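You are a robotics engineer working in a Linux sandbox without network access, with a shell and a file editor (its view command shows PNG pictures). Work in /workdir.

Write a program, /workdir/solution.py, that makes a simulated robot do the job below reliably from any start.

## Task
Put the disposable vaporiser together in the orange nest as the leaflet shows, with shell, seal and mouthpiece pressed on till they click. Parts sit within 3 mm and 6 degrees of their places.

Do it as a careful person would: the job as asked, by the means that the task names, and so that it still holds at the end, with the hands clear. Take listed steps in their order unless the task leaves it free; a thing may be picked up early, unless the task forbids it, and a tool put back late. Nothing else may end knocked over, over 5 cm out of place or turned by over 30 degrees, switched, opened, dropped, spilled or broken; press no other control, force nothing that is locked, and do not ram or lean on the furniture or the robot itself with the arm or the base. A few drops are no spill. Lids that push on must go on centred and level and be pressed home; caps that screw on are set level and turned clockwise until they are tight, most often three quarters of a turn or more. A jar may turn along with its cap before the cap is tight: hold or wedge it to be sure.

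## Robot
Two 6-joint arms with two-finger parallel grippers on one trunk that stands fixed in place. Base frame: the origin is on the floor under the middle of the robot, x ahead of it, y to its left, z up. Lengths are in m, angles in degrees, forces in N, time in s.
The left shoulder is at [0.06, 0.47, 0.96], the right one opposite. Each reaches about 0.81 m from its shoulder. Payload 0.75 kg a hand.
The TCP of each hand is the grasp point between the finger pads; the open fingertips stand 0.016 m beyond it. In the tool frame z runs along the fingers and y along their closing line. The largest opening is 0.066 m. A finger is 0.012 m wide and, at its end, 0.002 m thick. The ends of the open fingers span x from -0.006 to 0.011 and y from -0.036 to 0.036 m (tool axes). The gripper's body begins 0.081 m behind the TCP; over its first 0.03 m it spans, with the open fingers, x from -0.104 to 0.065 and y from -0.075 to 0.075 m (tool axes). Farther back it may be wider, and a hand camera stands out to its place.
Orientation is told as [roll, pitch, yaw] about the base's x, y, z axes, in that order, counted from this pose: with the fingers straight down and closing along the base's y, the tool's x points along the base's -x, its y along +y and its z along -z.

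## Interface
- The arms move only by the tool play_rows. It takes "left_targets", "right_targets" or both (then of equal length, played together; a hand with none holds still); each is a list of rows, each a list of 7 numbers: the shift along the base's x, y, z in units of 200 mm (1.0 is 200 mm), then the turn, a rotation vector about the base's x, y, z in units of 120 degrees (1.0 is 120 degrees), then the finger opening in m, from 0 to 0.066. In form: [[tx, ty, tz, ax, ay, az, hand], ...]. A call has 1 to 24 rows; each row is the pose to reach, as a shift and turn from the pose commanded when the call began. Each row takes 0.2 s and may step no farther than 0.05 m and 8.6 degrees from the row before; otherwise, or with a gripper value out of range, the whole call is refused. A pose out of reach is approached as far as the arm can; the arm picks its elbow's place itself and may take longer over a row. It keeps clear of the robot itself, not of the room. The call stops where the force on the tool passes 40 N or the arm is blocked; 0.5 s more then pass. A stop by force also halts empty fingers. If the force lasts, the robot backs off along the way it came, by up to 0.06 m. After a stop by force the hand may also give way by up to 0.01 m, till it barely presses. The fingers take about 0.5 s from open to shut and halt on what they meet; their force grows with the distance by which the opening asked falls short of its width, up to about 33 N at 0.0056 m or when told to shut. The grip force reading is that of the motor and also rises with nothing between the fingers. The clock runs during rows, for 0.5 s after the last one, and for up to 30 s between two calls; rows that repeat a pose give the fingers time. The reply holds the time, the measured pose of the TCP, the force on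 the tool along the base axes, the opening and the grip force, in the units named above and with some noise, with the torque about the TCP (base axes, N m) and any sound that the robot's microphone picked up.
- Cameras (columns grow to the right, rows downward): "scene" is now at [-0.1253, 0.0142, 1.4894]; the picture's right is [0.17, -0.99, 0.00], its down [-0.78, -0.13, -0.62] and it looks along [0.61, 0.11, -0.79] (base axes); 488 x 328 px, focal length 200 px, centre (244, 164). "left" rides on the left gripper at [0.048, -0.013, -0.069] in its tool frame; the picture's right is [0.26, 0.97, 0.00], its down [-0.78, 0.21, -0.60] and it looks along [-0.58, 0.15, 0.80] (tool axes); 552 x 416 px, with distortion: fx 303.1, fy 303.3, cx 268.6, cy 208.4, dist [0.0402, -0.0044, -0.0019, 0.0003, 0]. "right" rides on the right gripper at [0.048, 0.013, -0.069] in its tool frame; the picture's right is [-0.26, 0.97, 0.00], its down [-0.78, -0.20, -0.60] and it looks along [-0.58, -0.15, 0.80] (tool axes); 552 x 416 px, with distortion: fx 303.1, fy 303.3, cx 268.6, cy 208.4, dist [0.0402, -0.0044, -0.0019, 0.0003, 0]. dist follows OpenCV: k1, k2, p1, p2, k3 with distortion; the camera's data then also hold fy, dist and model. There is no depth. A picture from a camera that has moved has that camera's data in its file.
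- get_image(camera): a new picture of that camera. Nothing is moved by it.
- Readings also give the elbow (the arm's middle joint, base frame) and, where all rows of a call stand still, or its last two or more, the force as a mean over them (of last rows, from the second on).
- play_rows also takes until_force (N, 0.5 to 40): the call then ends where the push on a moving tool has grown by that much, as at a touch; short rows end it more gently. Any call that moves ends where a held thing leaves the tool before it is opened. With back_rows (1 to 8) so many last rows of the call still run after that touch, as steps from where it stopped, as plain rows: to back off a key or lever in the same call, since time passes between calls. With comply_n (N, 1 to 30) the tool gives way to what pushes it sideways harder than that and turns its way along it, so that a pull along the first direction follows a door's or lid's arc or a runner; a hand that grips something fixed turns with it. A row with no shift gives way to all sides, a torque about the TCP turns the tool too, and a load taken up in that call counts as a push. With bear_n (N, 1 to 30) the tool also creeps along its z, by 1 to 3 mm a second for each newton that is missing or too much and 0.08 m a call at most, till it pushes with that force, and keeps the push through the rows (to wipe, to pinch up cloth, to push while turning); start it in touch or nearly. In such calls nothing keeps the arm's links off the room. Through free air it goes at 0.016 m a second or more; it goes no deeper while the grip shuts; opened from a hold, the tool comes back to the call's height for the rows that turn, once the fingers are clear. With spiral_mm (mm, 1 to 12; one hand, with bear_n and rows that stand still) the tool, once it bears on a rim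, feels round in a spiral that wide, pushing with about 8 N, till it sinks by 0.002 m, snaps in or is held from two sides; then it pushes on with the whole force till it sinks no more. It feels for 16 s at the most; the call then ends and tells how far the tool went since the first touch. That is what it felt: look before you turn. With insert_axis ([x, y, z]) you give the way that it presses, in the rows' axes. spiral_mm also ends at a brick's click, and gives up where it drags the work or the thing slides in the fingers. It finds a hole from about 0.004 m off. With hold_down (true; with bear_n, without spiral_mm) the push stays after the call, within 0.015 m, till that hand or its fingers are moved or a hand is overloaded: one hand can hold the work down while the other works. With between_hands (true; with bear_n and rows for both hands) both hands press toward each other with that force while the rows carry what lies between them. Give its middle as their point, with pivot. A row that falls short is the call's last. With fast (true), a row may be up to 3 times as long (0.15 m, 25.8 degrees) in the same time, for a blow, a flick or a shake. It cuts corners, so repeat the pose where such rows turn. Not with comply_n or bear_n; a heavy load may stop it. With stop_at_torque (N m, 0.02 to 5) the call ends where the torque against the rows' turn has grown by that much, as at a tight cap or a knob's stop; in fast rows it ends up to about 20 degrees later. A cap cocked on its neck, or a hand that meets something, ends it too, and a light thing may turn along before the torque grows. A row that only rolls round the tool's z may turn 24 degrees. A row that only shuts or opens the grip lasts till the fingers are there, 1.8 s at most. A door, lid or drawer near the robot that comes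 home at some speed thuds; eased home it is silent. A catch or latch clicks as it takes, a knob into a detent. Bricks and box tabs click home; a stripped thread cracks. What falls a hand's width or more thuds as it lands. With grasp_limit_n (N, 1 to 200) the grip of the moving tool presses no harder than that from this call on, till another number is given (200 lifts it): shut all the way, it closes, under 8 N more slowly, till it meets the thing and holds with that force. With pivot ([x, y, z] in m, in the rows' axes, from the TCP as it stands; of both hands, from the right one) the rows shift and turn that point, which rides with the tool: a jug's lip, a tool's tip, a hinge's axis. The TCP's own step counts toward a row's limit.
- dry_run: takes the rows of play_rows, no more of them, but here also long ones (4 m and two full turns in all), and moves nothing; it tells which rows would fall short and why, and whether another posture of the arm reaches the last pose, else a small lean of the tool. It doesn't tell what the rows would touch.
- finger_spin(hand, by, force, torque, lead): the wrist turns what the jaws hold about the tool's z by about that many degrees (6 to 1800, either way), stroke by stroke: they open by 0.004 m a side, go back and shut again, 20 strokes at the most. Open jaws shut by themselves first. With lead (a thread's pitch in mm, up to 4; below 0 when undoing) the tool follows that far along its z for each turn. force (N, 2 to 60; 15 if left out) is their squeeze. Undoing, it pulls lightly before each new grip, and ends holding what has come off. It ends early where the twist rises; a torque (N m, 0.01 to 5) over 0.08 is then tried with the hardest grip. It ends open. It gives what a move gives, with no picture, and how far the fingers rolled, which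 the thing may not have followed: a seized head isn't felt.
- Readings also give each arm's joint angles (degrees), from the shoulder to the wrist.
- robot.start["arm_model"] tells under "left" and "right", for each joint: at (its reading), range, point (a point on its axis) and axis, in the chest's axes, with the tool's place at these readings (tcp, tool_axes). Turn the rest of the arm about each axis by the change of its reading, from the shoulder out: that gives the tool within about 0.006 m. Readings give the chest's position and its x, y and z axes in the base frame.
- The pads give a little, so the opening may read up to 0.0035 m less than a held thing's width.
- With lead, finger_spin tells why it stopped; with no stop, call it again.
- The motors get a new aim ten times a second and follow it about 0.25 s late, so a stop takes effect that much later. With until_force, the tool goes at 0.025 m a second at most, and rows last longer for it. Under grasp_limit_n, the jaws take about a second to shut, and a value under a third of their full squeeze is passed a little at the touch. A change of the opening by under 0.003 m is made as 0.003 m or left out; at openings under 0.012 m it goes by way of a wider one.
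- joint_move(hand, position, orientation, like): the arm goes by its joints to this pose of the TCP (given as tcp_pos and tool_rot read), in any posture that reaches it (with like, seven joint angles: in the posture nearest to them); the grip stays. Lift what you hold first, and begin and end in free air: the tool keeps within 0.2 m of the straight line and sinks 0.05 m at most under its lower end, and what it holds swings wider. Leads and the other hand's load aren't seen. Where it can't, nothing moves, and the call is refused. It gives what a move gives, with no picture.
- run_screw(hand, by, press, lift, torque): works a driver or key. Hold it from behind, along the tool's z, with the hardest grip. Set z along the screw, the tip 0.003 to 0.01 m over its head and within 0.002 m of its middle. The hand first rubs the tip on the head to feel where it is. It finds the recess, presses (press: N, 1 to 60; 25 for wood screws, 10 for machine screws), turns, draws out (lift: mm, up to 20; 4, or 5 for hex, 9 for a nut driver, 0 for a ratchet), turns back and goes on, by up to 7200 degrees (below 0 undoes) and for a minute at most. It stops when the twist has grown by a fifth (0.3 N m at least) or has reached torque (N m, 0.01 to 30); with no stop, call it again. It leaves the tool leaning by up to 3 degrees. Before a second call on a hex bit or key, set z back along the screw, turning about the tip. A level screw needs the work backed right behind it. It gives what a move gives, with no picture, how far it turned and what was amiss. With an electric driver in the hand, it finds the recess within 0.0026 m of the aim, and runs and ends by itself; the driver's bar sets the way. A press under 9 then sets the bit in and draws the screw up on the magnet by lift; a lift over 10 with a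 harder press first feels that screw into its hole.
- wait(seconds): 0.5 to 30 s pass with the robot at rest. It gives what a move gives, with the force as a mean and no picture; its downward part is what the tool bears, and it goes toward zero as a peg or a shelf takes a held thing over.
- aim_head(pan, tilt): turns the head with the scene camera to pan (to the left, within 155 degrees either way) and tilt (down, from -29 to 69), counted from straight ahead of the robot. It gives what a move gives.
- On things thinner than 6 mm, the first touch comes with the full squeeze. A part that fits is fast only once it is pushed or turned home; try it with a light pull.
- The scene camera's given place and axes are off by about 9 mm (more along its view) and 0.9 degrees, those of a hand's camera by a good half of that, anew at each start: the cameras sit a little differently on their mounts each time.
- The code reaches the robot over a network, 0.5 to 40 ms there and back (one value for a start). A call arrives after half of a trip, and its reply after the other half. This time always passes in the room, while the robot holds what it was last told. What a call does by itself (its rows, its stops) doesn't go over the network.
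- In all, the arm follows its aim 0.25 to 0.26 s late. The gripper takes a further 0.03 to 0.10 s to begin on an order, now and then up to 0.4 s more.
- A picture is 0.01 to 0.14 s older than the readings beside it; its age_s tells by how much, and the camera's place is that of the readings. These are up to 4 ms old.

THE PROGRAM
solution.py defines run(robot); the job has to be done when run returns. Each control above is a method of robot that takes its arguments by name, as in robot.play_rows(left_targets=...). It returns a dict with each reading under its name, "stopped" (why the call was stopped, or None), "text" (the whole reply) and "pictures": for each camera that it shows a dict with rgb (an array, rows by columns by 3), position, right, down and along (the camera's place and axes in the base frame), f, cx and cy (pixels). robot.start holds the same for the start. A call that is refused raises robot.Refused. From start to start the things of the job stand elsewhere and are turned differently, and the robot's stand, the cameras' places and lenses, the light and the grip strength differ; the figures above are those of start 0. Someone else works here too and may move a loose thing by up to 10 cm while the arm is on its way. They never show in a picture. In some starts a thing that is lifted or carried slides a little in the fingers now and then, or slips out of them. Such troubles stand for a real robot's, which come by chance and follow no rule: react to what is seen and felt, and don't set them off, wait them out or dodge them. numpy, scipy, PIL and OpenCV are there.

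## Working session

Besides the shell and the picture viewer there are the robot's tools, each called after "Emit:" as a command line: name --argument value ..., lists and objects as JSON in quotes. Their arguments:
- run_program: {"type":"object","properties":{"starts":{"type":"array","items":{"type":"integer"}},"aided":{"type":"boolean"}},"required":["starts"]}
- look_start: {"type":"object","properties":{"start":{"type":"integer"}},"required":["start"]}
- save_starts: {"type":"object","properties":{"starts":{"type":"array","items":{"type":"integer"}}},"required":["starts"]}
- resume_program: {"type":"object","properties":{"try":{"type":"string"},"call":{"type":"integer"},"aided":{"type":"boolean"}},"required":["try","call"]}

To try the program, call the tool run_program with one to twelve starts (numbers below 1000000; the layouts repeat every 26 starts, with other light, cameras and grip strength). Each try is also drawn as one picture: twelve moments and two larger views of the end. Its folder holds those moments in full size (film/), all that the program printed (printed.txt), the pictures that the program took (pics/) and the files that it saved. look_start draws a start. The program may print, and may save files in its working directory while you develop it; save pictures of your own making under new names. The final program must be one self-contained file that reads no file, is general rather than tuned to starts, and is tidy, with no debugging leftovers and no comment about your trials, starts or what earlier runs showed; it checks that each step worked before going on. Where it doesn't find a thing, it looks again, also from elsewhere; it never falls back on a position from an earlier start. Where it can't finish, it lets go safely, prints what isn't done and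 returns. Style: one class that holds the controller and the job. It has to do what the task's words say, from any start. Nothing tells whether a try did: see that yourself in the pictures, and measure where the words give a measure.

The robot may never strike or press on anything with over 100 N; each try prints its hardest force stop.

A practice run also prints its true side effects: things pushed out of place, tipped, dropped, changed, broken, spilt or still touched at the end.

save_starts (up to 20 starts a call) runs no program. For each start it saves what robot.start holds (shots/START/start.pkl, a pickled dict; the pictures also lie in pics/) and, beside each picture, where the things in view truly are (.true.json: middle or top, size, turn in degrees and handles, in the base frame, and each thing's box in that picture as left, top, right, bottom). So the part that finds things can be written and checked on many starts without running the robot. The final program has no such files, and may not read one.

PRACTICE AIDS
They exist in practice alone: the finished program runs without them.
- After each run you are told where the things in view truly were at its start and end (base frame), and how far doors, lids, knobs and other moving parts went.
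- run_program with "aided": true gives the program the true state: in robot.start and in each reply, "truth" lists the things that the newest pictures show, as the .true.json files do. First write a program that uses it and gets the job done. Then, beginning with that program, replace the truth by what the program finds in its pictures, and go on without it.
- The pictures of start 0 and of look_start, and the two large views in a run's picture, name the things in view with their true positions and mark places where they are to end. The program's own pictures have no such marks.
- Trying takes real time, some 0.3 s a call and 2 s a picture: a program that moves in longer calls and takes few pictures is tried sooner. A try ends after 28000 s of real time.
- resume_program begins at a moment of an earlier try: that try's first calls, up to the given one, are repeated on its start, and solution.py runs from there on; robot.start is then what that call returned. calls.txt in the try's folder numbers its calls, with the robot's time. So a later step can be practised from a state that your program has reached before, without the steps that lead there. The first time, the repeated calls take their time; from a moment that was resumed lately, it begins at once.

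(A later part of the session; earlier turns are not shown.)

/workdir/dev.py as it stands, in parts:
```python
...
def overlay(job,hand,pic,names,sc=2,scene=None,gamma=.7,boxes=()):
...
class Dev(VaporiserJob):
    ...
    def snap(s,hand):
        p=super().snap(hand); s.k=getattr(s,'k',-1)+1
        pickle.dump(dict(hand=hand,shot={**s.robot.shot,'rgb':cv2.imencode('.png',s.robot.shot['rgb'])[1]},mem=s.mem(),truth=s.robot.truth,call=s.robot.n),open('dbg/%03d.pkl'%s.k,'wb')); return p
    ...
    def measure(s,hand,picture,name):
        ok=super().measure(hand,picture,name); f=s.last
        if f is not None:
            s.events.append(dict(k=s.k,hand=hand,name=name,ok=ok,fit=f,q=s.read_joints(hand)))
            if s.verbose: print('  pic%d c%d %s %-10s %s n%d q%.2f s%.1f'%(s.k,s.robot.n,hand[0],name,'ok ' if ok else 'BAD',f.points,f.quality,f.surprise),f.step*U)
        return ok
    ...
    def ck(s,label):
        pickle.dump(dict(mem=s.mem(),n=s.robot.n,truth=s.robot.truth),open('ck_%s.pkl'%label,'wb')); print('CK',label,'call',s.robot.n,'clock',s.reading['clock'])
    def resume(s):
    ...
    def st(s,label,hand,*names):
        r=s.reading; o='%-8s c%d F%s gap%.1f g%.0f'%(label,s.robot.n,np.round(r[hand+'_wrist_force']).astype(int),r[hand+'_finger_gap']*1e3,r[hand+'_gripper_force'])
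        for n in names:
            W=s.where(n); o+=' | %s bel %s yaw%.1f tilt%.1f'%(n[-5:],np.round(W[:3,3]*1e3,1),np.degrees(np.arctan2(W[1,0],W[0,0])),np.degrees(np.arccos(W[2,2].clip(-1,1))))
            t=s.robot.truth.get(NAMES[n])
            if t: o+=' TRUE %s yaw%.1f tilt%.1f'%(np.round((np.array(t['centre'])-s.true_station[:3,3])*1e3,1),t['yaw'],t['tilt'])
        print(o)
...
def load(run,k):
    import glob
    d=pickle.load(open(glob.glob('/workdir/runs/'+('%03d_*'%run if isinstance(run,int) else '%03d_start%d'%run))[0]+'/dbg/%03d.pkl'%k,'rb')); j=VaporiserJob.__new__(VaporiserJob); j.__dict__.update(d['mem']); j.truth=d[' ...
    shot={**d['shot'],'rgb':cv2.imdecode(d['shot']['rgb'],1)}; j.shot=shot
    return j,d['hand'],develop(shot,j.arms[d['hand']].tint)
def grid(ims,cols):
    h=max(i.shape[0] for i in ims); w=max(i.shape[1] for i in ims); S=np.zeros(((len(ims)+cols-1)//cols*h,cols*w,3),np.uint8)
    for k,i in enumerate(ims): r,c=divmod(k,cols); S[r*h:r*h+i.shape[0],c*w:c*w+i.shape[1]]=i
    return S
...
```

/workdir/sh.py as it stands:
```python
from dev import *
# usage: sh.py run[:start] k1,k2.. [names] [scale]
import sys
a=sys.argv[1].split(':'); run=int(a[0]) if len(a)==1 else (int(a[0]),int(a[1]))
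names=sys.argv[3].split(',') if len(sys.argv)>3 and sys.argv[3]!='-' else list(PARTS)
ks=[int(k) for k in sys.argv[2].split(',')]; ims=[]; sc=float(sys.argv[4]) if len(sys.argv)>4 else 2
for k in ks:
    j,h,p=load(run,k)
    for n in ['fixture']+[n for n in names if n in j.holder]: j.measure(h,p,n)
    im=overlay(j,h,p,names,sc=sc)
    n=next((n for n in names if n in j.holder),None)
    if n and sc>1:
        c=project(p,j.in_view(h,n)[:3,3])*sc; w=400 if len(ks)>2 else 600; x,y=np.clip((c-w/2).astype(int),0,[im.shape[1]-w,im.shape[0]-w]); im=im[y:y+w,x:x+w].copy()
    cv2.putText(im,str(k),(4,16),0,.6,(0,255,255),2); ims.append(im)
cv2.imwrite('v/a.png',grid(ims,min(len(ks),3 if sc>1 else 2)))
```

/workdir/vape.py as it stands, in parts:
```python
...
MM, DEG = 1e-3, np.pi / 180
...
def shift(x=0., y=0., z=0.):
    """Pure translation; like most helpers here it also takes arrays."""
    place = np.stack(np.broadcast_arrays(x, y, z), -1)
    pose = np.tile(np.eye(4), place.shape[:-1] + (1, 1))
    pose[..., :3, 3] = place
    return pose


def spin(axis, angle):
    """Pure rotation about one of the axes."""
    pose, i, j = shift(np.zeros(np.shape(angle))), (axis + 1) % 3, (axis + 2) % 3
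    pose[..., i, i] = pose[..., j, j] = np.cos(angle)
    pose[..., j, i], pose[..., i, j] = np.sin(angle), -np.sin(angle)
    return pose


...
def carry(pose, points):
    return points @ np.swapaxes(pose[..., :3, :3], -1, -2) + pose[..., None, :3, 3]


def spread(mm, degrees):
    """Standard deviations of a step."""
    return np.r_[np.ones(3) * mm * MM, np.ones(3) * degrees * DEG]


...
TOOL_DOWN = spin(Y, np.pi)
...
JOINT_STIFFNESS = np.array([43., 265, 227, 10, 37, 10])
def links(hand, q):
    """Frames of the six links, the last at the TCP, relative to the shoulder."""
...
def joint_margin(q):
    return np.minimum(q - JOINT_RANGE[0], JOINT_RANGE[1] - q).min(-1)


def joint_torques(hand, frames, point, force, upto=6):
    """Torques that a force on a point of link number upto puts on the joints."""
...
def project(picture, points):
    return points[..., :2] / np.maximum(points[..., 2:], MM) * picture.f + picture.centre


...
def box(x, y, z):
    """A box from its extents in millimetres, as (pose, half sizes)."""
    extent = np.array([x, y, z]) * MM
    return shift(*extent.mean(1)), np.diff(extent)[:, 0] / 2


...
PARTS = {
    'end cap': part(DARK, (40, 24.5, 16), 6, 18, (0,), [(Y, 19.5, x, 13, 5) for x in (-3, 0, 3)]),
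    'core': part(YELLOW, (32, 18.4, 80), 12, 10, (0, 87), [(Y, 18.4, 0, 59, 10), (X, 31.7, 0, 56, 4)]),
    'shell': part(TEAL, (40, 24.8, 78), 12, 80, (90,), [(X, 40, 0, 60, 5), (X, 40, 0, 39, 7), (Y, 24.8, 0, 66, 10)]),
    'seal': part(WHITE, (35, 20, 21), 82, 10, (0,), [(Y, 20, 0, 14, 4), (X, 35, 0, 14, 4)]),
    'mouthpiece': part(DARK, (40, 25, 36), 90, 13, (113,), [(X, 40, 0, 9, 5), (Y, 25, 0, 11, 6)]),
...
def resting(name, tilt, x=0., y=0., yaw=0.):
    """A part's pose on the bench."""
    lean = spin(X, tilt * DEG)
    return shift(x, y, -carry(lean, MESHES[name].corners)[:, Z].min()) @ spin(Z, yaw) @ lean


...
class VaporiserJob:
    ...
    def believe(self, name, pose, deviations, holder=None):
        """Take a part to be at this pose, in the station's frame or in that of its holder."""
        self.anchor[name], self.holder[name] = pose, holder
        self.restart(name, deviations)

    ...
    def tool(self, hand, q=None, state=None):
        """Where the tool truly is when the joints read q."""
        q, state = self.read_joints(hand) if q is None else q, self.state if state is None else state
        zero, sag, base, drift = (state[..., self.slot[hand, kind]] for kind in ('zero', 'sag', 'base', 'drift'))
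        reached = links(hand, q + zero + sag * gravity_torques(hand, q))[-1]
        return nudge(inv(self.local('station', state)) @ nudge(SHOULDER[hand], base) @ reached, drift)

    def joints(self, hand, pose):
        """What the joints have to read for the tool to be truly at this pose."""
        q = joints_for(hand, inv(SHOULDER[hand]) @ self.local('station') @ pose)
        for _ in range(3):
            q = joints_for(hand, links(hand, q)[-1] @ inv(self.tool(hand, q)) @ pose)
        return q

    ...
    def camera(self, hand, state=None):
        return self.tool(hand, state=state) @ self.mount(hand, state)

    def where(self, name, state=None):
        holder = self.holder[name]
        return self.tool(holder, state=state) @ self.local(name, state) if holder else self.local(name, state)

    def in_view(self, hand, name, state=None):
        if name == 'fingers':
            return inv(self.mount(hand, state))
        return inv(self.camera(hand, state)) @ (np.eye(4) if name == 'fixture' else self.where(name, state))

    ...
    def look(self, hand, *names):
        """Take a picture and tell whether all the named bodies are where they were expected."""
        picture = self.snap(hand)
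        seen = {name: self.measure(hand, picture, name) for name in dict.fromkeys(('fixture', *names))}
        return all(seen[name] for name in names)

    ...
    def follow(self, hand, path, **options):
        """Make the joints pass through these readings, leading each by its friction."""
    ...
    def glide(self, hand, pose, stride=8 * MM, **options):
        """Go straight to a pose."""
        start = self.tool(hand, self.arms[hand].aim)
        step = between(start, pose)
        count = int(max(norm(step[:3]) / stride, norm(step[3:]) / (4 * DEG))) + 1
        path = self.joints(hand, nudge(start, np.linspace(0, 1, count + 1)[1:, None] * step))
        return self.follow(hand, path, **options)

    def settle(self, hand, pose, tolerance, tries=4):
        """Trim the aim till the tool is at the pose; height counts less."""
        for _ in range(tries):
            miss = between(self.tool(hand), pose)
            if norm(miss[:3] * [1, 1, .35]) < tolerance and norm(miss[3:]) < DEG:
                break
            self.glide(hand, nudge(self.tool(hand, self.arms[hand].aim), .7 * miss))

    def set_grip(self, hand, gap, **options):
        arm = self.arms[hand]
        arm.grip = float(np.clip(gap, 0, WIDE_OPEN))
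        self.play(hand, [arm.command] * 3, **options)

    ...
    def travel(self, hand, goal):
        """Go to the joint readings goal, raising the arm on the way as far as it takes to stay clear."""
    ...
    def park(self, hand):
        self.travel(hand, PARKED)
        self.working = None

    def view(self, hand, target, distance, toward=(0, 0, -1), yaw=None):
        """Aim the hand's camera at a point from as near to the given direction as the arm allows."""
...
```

```bash
cd /workdir
cat > solution.py <<'E'
import sys
sys.path.insert(0,'/workdir')
from dev import *
def run(robot):
    j=Dev(robot); at=j.resume(); j.verbose=False; h='left'; n='seal'
    T=shift(0,0,.105+.017)@TOOL_DOWN@shift(-.0035,0,0)
    j.glide(h,shift(z=.04)@j.tool(h)); j.set_grip(h,0.013)
    j.travel(h,j.joints(h,shift(z=.03)@T)); j.look(h,n); j.set_grip(h,0); j.glide(h,shift(z=.004)@T); j.look(h,n); j.settle(h,shift(z=.004)@T,.0007); j.look(h,n); j.ck('sealtips')
    q=j.joints(h,T); fr=links(h,q); pt=fr[-1][:3,3]
    per=joint_torques(h,fr,pt,[0,0,-1.])/JOINT_STIFFNESS
    for F in (0,4,8,12,16,20,24,28,32,36):
        s=j.follow(h,[q+F*per]); heard='heard' in j.reading['text']; j.look(h,n); j.st('F%d'%F,h,n); print((j.tool(h)@shift(.0035,0,.017))[:3,3]*1e3)
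        if s or heard: break
    j.glide(h,shift(z=.02)@T); j.look(h,n); j.st('free',h,n)
E
```

```text
(no output)
```

Emit:
resume_program --try "016_start8" --call 204 --aided true

```text
start 8: the program ran to its end; ended at 411 s after 24 calls; force stops 0; side effects: none; picture: runs/017_start8/film.png
truly, at the start (base frame, m): end cap middle [0.249, 0.029, 0.768], turned -88.0 degrees; filled core middle [0.42, 0.21, 0.806], turned -90.0 degrees; teal shell middle [0.343, 0.11, 0.772], turned -43.0 degrees; top seal middle [0.401, -0.114, 0.771], turned -139.0 degrees; mouthpiece middle [0.359, -0.023, 0.771], turned -53.0 degrees; belt stop key middle [0.54, -0.085, 0.825], slid to -0.0 (shut 0.0, open 0.005); belt start key middle [0.54, -0.022, 0.825], slid to -0.0 (shut 0.0, open 0.005); counter zero key middle [0.54, -0.148, 0.825], slid to -0.0 (shut 0.0, open 0.005); emergency stop middle [0.533, -0.225, 0.843], slid to -0.0 (shut 0.0, open 0.009); belt speed dial middle [0.648, -0.098, 0.825], turned to 70.0 degrees (shut 0.0, open 140.0); main switch of the belt middle [0.648, -0.022, 0.825], turned to 90.0 degrees (shut 0.0, open 90.0); bench lamp switch middle [0.648, -0.174, 0.825], turned to 90.0 degrees (shut 0.0, open 90.0); call lamp switch middle [0.648, -0.25, 0.825], turned to 0.0 degrees (shut 0.0, open 90.0); reject bin middle [0.61, 0.15, 0.802], turned -90.0 degrees; tester power switch middle [0.573, -0.397, 0.81], turned to 90.0 degrees (shut 0.0, open 90.0)
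truly, at the end (base frame, m): end cap middle [0.43, 0.08, 0.774], turned -90.0 degrees; teal shell middle [0.43, 0.08, 0.811], turned 90.0 degrees; top seal middle [0.43, 0.08, 0.853], turned -90.0 degrees; mouthpiece middle [0.359, -0.023, 0.771], turned -53.0 degrees; belt start key middle [0.54, -0.022, 0.825], slid to -0.0 (shut 0.0, open 0.005); reject bin middle [0.61, 0.15, 0.802], turned -90.0 degrees; main switch of the belt middle [0.648, -0.022, 0.825], turned to 90.0 degrees (shut 0.0, open 90.0); belt speed dial middle [0.648, -0.098, 0.825], turned to 70.0 degrees (shut 0.0, open 140.0); test key middle [0.519, -0.397, 0.81], slid to -0.0 (shut 0.0, open 0.005); emergency stop middle [0.533, -0.225, 0.843], slid to -0.0 (shut 0.0, open 0.009); bench lamp switch middle [0.648, -0.174, 0.825], turned to 90.0 degrees (shut 0.0, open 90.0); tester power switch middle [0.573, -0.397, 0.81], turned to 90.0 degrees (shut 0.0, open 90.0); top right parts cabinet drawer middle [0.725, 0.324, 0.929], slid to 0.0 (shut 0.0, open 0.125); leaflet middle [0.834, 0.055, 0.983], turned -90.0 degrees; bottom right parts cabinet drawer middle [0.725, 0.324, 0.788], slid to 0.0 (shut 0.0, open 0.125); call lamp switch middle [0.648, -0.25, 0.825], turned to 0.0 degrees (shut 0.0, open 90.0)
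truly, parts that move: belt stop key slides from 0 (shut) to 5 (open) mm: -0 at the start, -0 to -0 on the way, -0 at the end; belt start key slides from 0 (shut) to 5 (open) mm: -0 at the start, -0 to -0 on the way, -0 at the end; counter zero key slides from 0 (shut) to 5 (open) mm: -0 at the start, -0 to -0 on the way, -0 at the end; emergency stop slides from 0 (shut) to 9 (open) mm: -0 at the start, -0 to -0 on the way, -0 at the end; belt speed dial turns from 0 (shut) to 140 (open) degrees: 70 at the start, 70 to 70 on the way, 70 at the end; main switch of the belt turns from 0 (shut) to 90 (open) degrees: 90 at the start, 90 to 90 on the way, 90 at the end; bench lamp switch turns from 0 (shut) to 90 (open) degrees: 90 at the start, 90 to 90 on the way, 90 at the end; call lamp switch turns from 0 (shut) to 90 (open) degrees: 0 at the start, 0 to 0 on the way, 0 at the end
RESUME /workdir/runs/016_start8/ck_seal.pkl 0.0004
CK sealtips call 216 clock 398.2
F0       c218 F[0 0 5] gap0.0 g26 | seal bel [-0.7  0.2 95.5] yaw89.6 tilt0.9 TRUE [ 1.  0. 94.] yaw-90.0 tilt0.0
[  0.77   0.38 106.09]
F4       c220 F[ 1 -2 13] gap0.0 g26 | seal bel [-0.7  0.2 95.4] yaw89.5 tilt1.0 TRUE [ 1.  0. 94.] yaw-90.0 tilt0.0
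[  0.96   0.33 105.69]
F8       c222 F[ 0 -1 14] gap0.0 g25 | seal bel [-0.8  0.3 95.4] yaw89.5 tilt1.1 TRUE [ 0.  1. 94.] yaw-90.0 tilt1.0
[  0.29   1.08 105.74]
F12      c224 F[ 2 -4 17] gap0.0 g26 | seal bel [-0.8  0.4 95.4] yaw89.4 tilt1.2 TRUE [ 0.  1. 94.] yaw-90.0 tilt1.0
[  0.28   1.08 105.7 ]
  [call 225 play_rows] None | clock: 407.7 / left joints allow a turn about the tool's z of: [220.0, -120.0] / heard: snap
F16      c226 F[ 7 -8 22] gap0.0 g26 | seal bel [-0.9  0.5 95.4] yaw89.4 tilt1.2 TRUE [-1.  2. 93.] yaw-90.0 tilt1.0
[ -0.39   1.82 104.57]
free     c228 F[ 3 -3 -2] gap0.0 g26 | seal bel [-0.9  0.4 95.3] yaw89.5 tilt1.2 TRUE [ 0.  0. 93.] yaw-90.0 tilt0.0
```

```bash
cd /workdir; export OMP_NUM_THREADS=1 OPENBLAS_NUM_THREADS=1
python sh.py 16 84,85,90,91,92,94 mouthpiece 2
```

```text
(no output)
```

View /workdir/v/a.png

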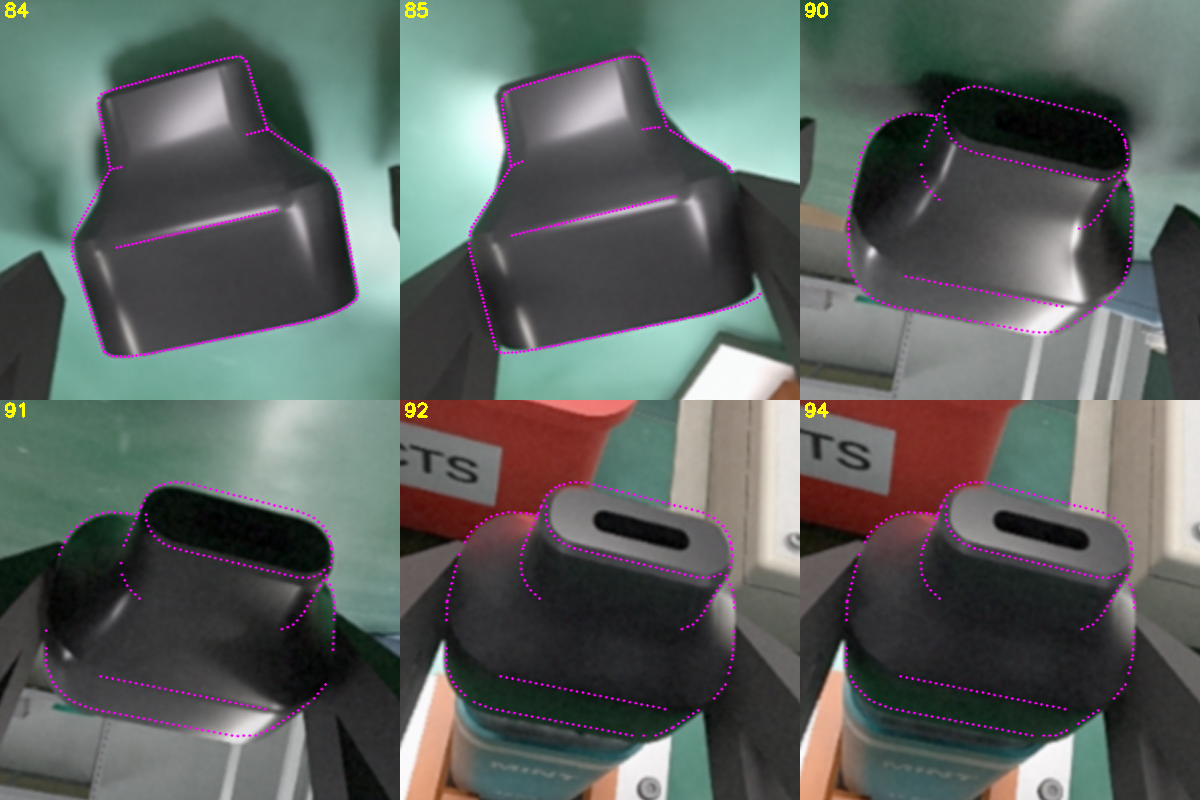

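```bash
cd /workdir; export OMP_NUM_THREADS=1 OPENBLAS_NUM_THREADS=1; cat > t9.py <<'E'
from dev import *
ims=[]
for run,k,n,P in [(13,28,'end cap',None),(13,34,'end cap',PARTS['end cap'].seat),(16,69,'seal',None),(16,71,'seal',None)]:
    j,h,p=load(run,k); j.measure(h,p,'fixture')
    if P is not None: j.believe(n,P,spread(.2,.2))
    elif n=='end cap':
        W=j.where(n); j.believe(n,resting(n,0,W[0,3],W[1,3],np.arctan2(W[1,0],W[0,0])),spread(np.array([1,1,.3]),np.array([.1,.1,2])))
    print(j.measure(h,p,n))
    sc=3.5; c=project(p,j.in_view(h,n)[:3,3])*sc; w=560
    im=overlay(j,h,p,[n],sc=sc,gamma=.55 if n=='end cap' else 1.3); x,y=np.clip((c-w/2).astype(int),0,[im.shape[1]-w,im.shape[0]-w]); ims.append(im[y:y+w,x:x+w].copy())
cv2.imwrite('v/a.png',grid(ims,2))
E
python t9.py
```

```text
False
False
True
True
```

View /workdir/v/a.png

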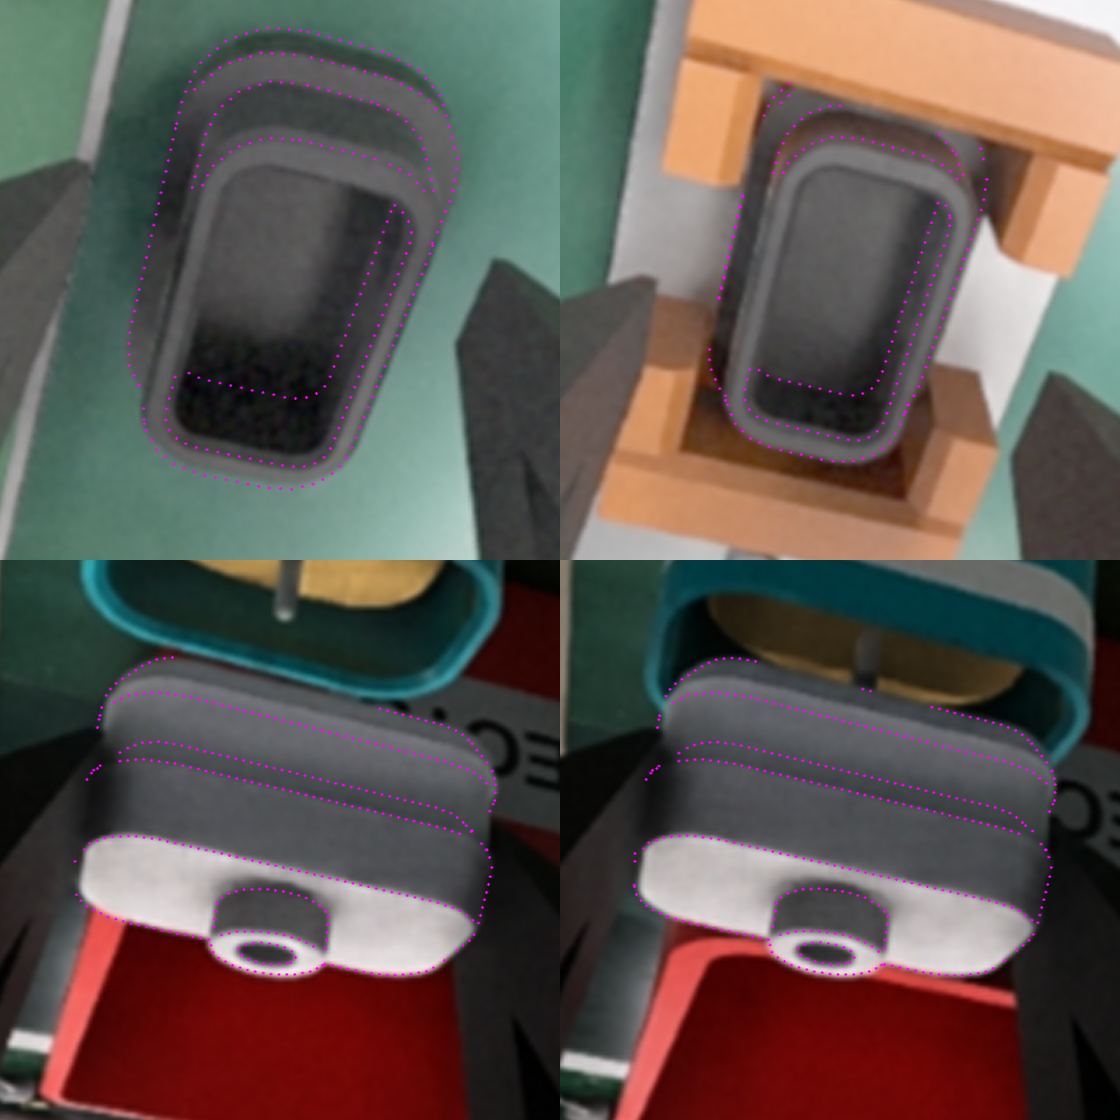

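```bash
cd /workdir; cat > solution.py <<'E'
import sys
sys.path.insert(0,'/workdir')
from dev import *
def run(robot):
    j=Dev(robot); at=j.resume(); j.verbose=False; h='left'
    j.glide(h,shift(z=.04)@j.tool(h)); j.set_grip(h,.066)
    for tw in [(1,0,-.6),(-1,-.3,-.9)]:
        print(j.view(h,np.array([0,0,.07]),.16,tw)); j.look(h); print(j.k)
    j.park(h); j.set_grip('right',.066)
    c=np.array([-.12,-.12,.16])
    for yaw in (0,90,-90,170):
        q=j.joints('right',shift(*c)@spin(Z,(yaw+50)*DEG)@TOOL_DOWN); print(joint_margin(q)/DEG)
        if joint_margin(q)<0: continue
        j.follow('right',np.linspace(j.arms['right'].aim,q,20)[1:])
        for tw in [(0,-1,0)]:
            j.working=None; print(j.view(h,c+[0,0,.09],.33,tw)); j.snap(h); print(j.k)
E
```

```text
(no output)
```

Emit:
resume_program --try "016_start8" --call 262 --aided true

```text
start 8: the program ran to its end; ended at 557 s after 26 calls; force stops 0; side effects: none; picture: runs/018_start8/film.png
truly, at the start (base frame, m): end cap middle [0.249, 0.029, 0.768], turned -88.0 degrees; filled core middle [0.42, 0.21, 0.806], turned -90.0 degrees; teal shell middle [0.343, 0.11, 0.772], turned -43.0 degrees; top seal middle [0.401, -0.114, 0.771], turned -139.0 degrees; mouthpiece middle [0.359, -0.023, 0.771], turned -53.0 degrees; belt stop key middle [0.54, -0.085, 0.825], slid to -0.0 (shut 0.0, open 0.005); belt start key middle [0.54, -0.022, 0.825], slid to -0.0 (shut 0.0, open 0.005); counter zero key middle [0.54, -0.148, 0.825], slid to -0.0 (shut 0.0, open 0.005); emergency stop middle [0.533, -0.225, 0.843], slid to -0.0 (shut 0.0, open 0.009); belt speed dial middle [0.648, -0.098, 0.825], turned to 70.0 degrees (shut 0.0, open 140.0); main switch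 of the belt middle [0.648, -0.022, 0.825], turned to 90.0 degrees (shut 0.0, open 90.0); bench lamp switch middle [0.648, -0.174, 0.825], turned to 90.0 degrees (shut 0.0, open 90.0); call lamp switch middle [0.648, -0.25, 0.825], turned to 0.0 degrees (shut 0.0, open 90.0); reject bin middle [0.61, 0.15, 0.802], turned -90.0 degrees; tester power switch middle [0.573, -0.397, 0.81], turned to 90.0 degrees (shut 0.0, open 90.0)
truly, at the end (base frame, m): teal shell middle [0.43, 0.08, 0.811], turned 90.0 degrees; mouthpiece middle [0.43, 0.08, 0.868], turned 90.0 degrees; belt start key middle [0.54, -0.022, 0.825], slid to -0.0 (shut 0.0, open 0.005); belt stop key middle [0.54, -0.085, 0.825], slid to -0.0 (shut 0.0, open 0.005); counter zero key middle [0.54, -0.148, 0.825], slid to -0.0 (shut 0.0, open 0.005); emergency stop middle [0.533, -0.225, 0.843], slid to -0.0 (shut 0.0, open 0.009); main switch of the belt middle [0.648, -0.022, 0.825], turned to 90.0 degrees (shut 0.0, open 90.0); belt speed dial middle [0.648, -0.098, 0.825], turned to 70.0 degrees (shut 0.0, open 140.0); reject bin middle [0.61, 0.15, 0.802], turned -90.0 degrees; bench lamp switch middle [0.648, -0.174, 0.825], turned to 90.0 degrees (shut 0.0, open 90.0); call lamp switch middle [0.648, -0.25, 0.825], turned to 0.0 degrees (shut 0.0, open 90.0); test key middle [0.519, -0.397, 0.81], slid to -0.0 (shut 0.0, open 0.005)
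truly, parts that move: belt stop key slides from 0 (shut) to 5 (open) mm: -0 at the start, -0 to -0 on the way, -0 at the end; belt start key slides from 0 (shut) to 5 (open) mm: -0 at the start, -0 to -0 on the way, -0 at the end; counter zero key slides from 0 (shut) to 5 (open) mm: -0 at the start, -0 to -0 on the way, -0 at the end; emergency stop slides from 0 (shut) to 9 (open) mm: -0 at the start, -0 to -0 on the way, -0 at the end; belt speed dial turns from 0 (shut) to 140 (open) degrees: 70 at the start, 70 to 70 on the way, 70 at the end; main switch of the belt turns from 0 (shut) to 90 (open) degrees: 90 at the start, 90 to 90 on the way, 90 at the end; bench lamp switch turns from 0 (shut) to 90 (open) degrees: 90 at the start, 90 to 90 on the way, 90 at the end; call lamp switch turns from 0 (shut) to 90 (open) degrees: 0 at the start, 0 to 0 on the way, 0 at the end
RESUME /workdir/runs/016_start8/ck_mouthpiece.pkl 0.0004
True
101
True
102
34.2495244413646
True
103
34.24918110402186
True
104
34.24901841106268
True
105
5.868555102536811
True
106
```

```bash
cd /workdir; export OMP_NUM_THREADS=1 OPENBLAS_NUM_THREADS=1; cat > t9.py <<'E'
from dev import *
ims=[]
for k in range(101,107):
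    j,h,p=load(18,k); sc=1 if k<103 else 1.6
    T=j.tool('right'); B=[(T@b[0],b[1]) for b in [box((-104,65),(-75,75),(-111,-81))]] if k>102 else []
    im=overlay(j,h,p,[],sc=sc,gamma=.5 if k>102 else .8,boxes=B)
    c=project(p,carry(inv(j.camera(h)),(T@shift(z=-.08))[None,:3,3] if k>102 else np.array([[0,0,.07]]))[0])*sc; w=400
    x,y=np.clip((c-w/2).astype(int),0,[im.shape[1]-w,im.shape[0]-w]); ims.append(im[y:y+w,x:x+w].copy())
cv2.imwrite('v/a.png',grid(ims,3))
E
python t9.py
```

```text
(no output)
```

View /workdir/v/a.png

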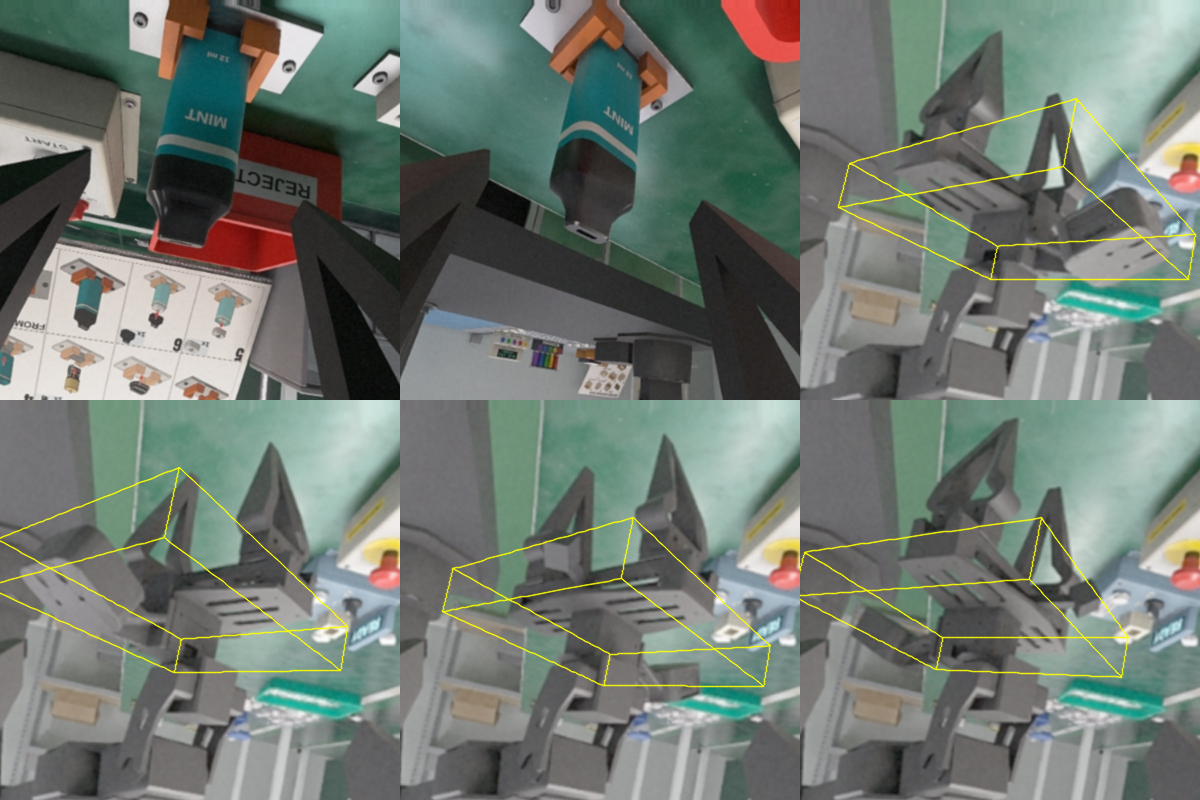

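```bash
cd /workdir; export OMP_NUM_THREADS=1 OPENBLAS_NUM_THREADS=1; cat > t9.py <<'E'
from dev import *
ims=[]
for k in range(103,107):
    j,h,p=load(18,k); sc=2.3
    T=j.tool('right'); B=[(T@b[0],b[1]) for b in [box((-22,24),(-75,75),(-111,-81)),box((-104,-52),(-24,24),(-135,-88)),box((32,65),(0,26),(-85,-58))]]
    im=overlay(j,h,p,[],sc=sc,gamma=.5,boxes=B)
    c=project(p,carry(inv(j.camera(h)),(T@shift(-.015,0,-.07))[None,:3,3])[0])*sc; w=600
    x,y=np.clip((c-w/2).astype(int),0,[im.shape[1]-w,im.shape[0]-w]); ims.append(im[y:y+w-60,x:x+w].copy())
cv2.imwrite('v/a.png',grid(ims,2))
E
python t9.py
```

```text
(no output)
```

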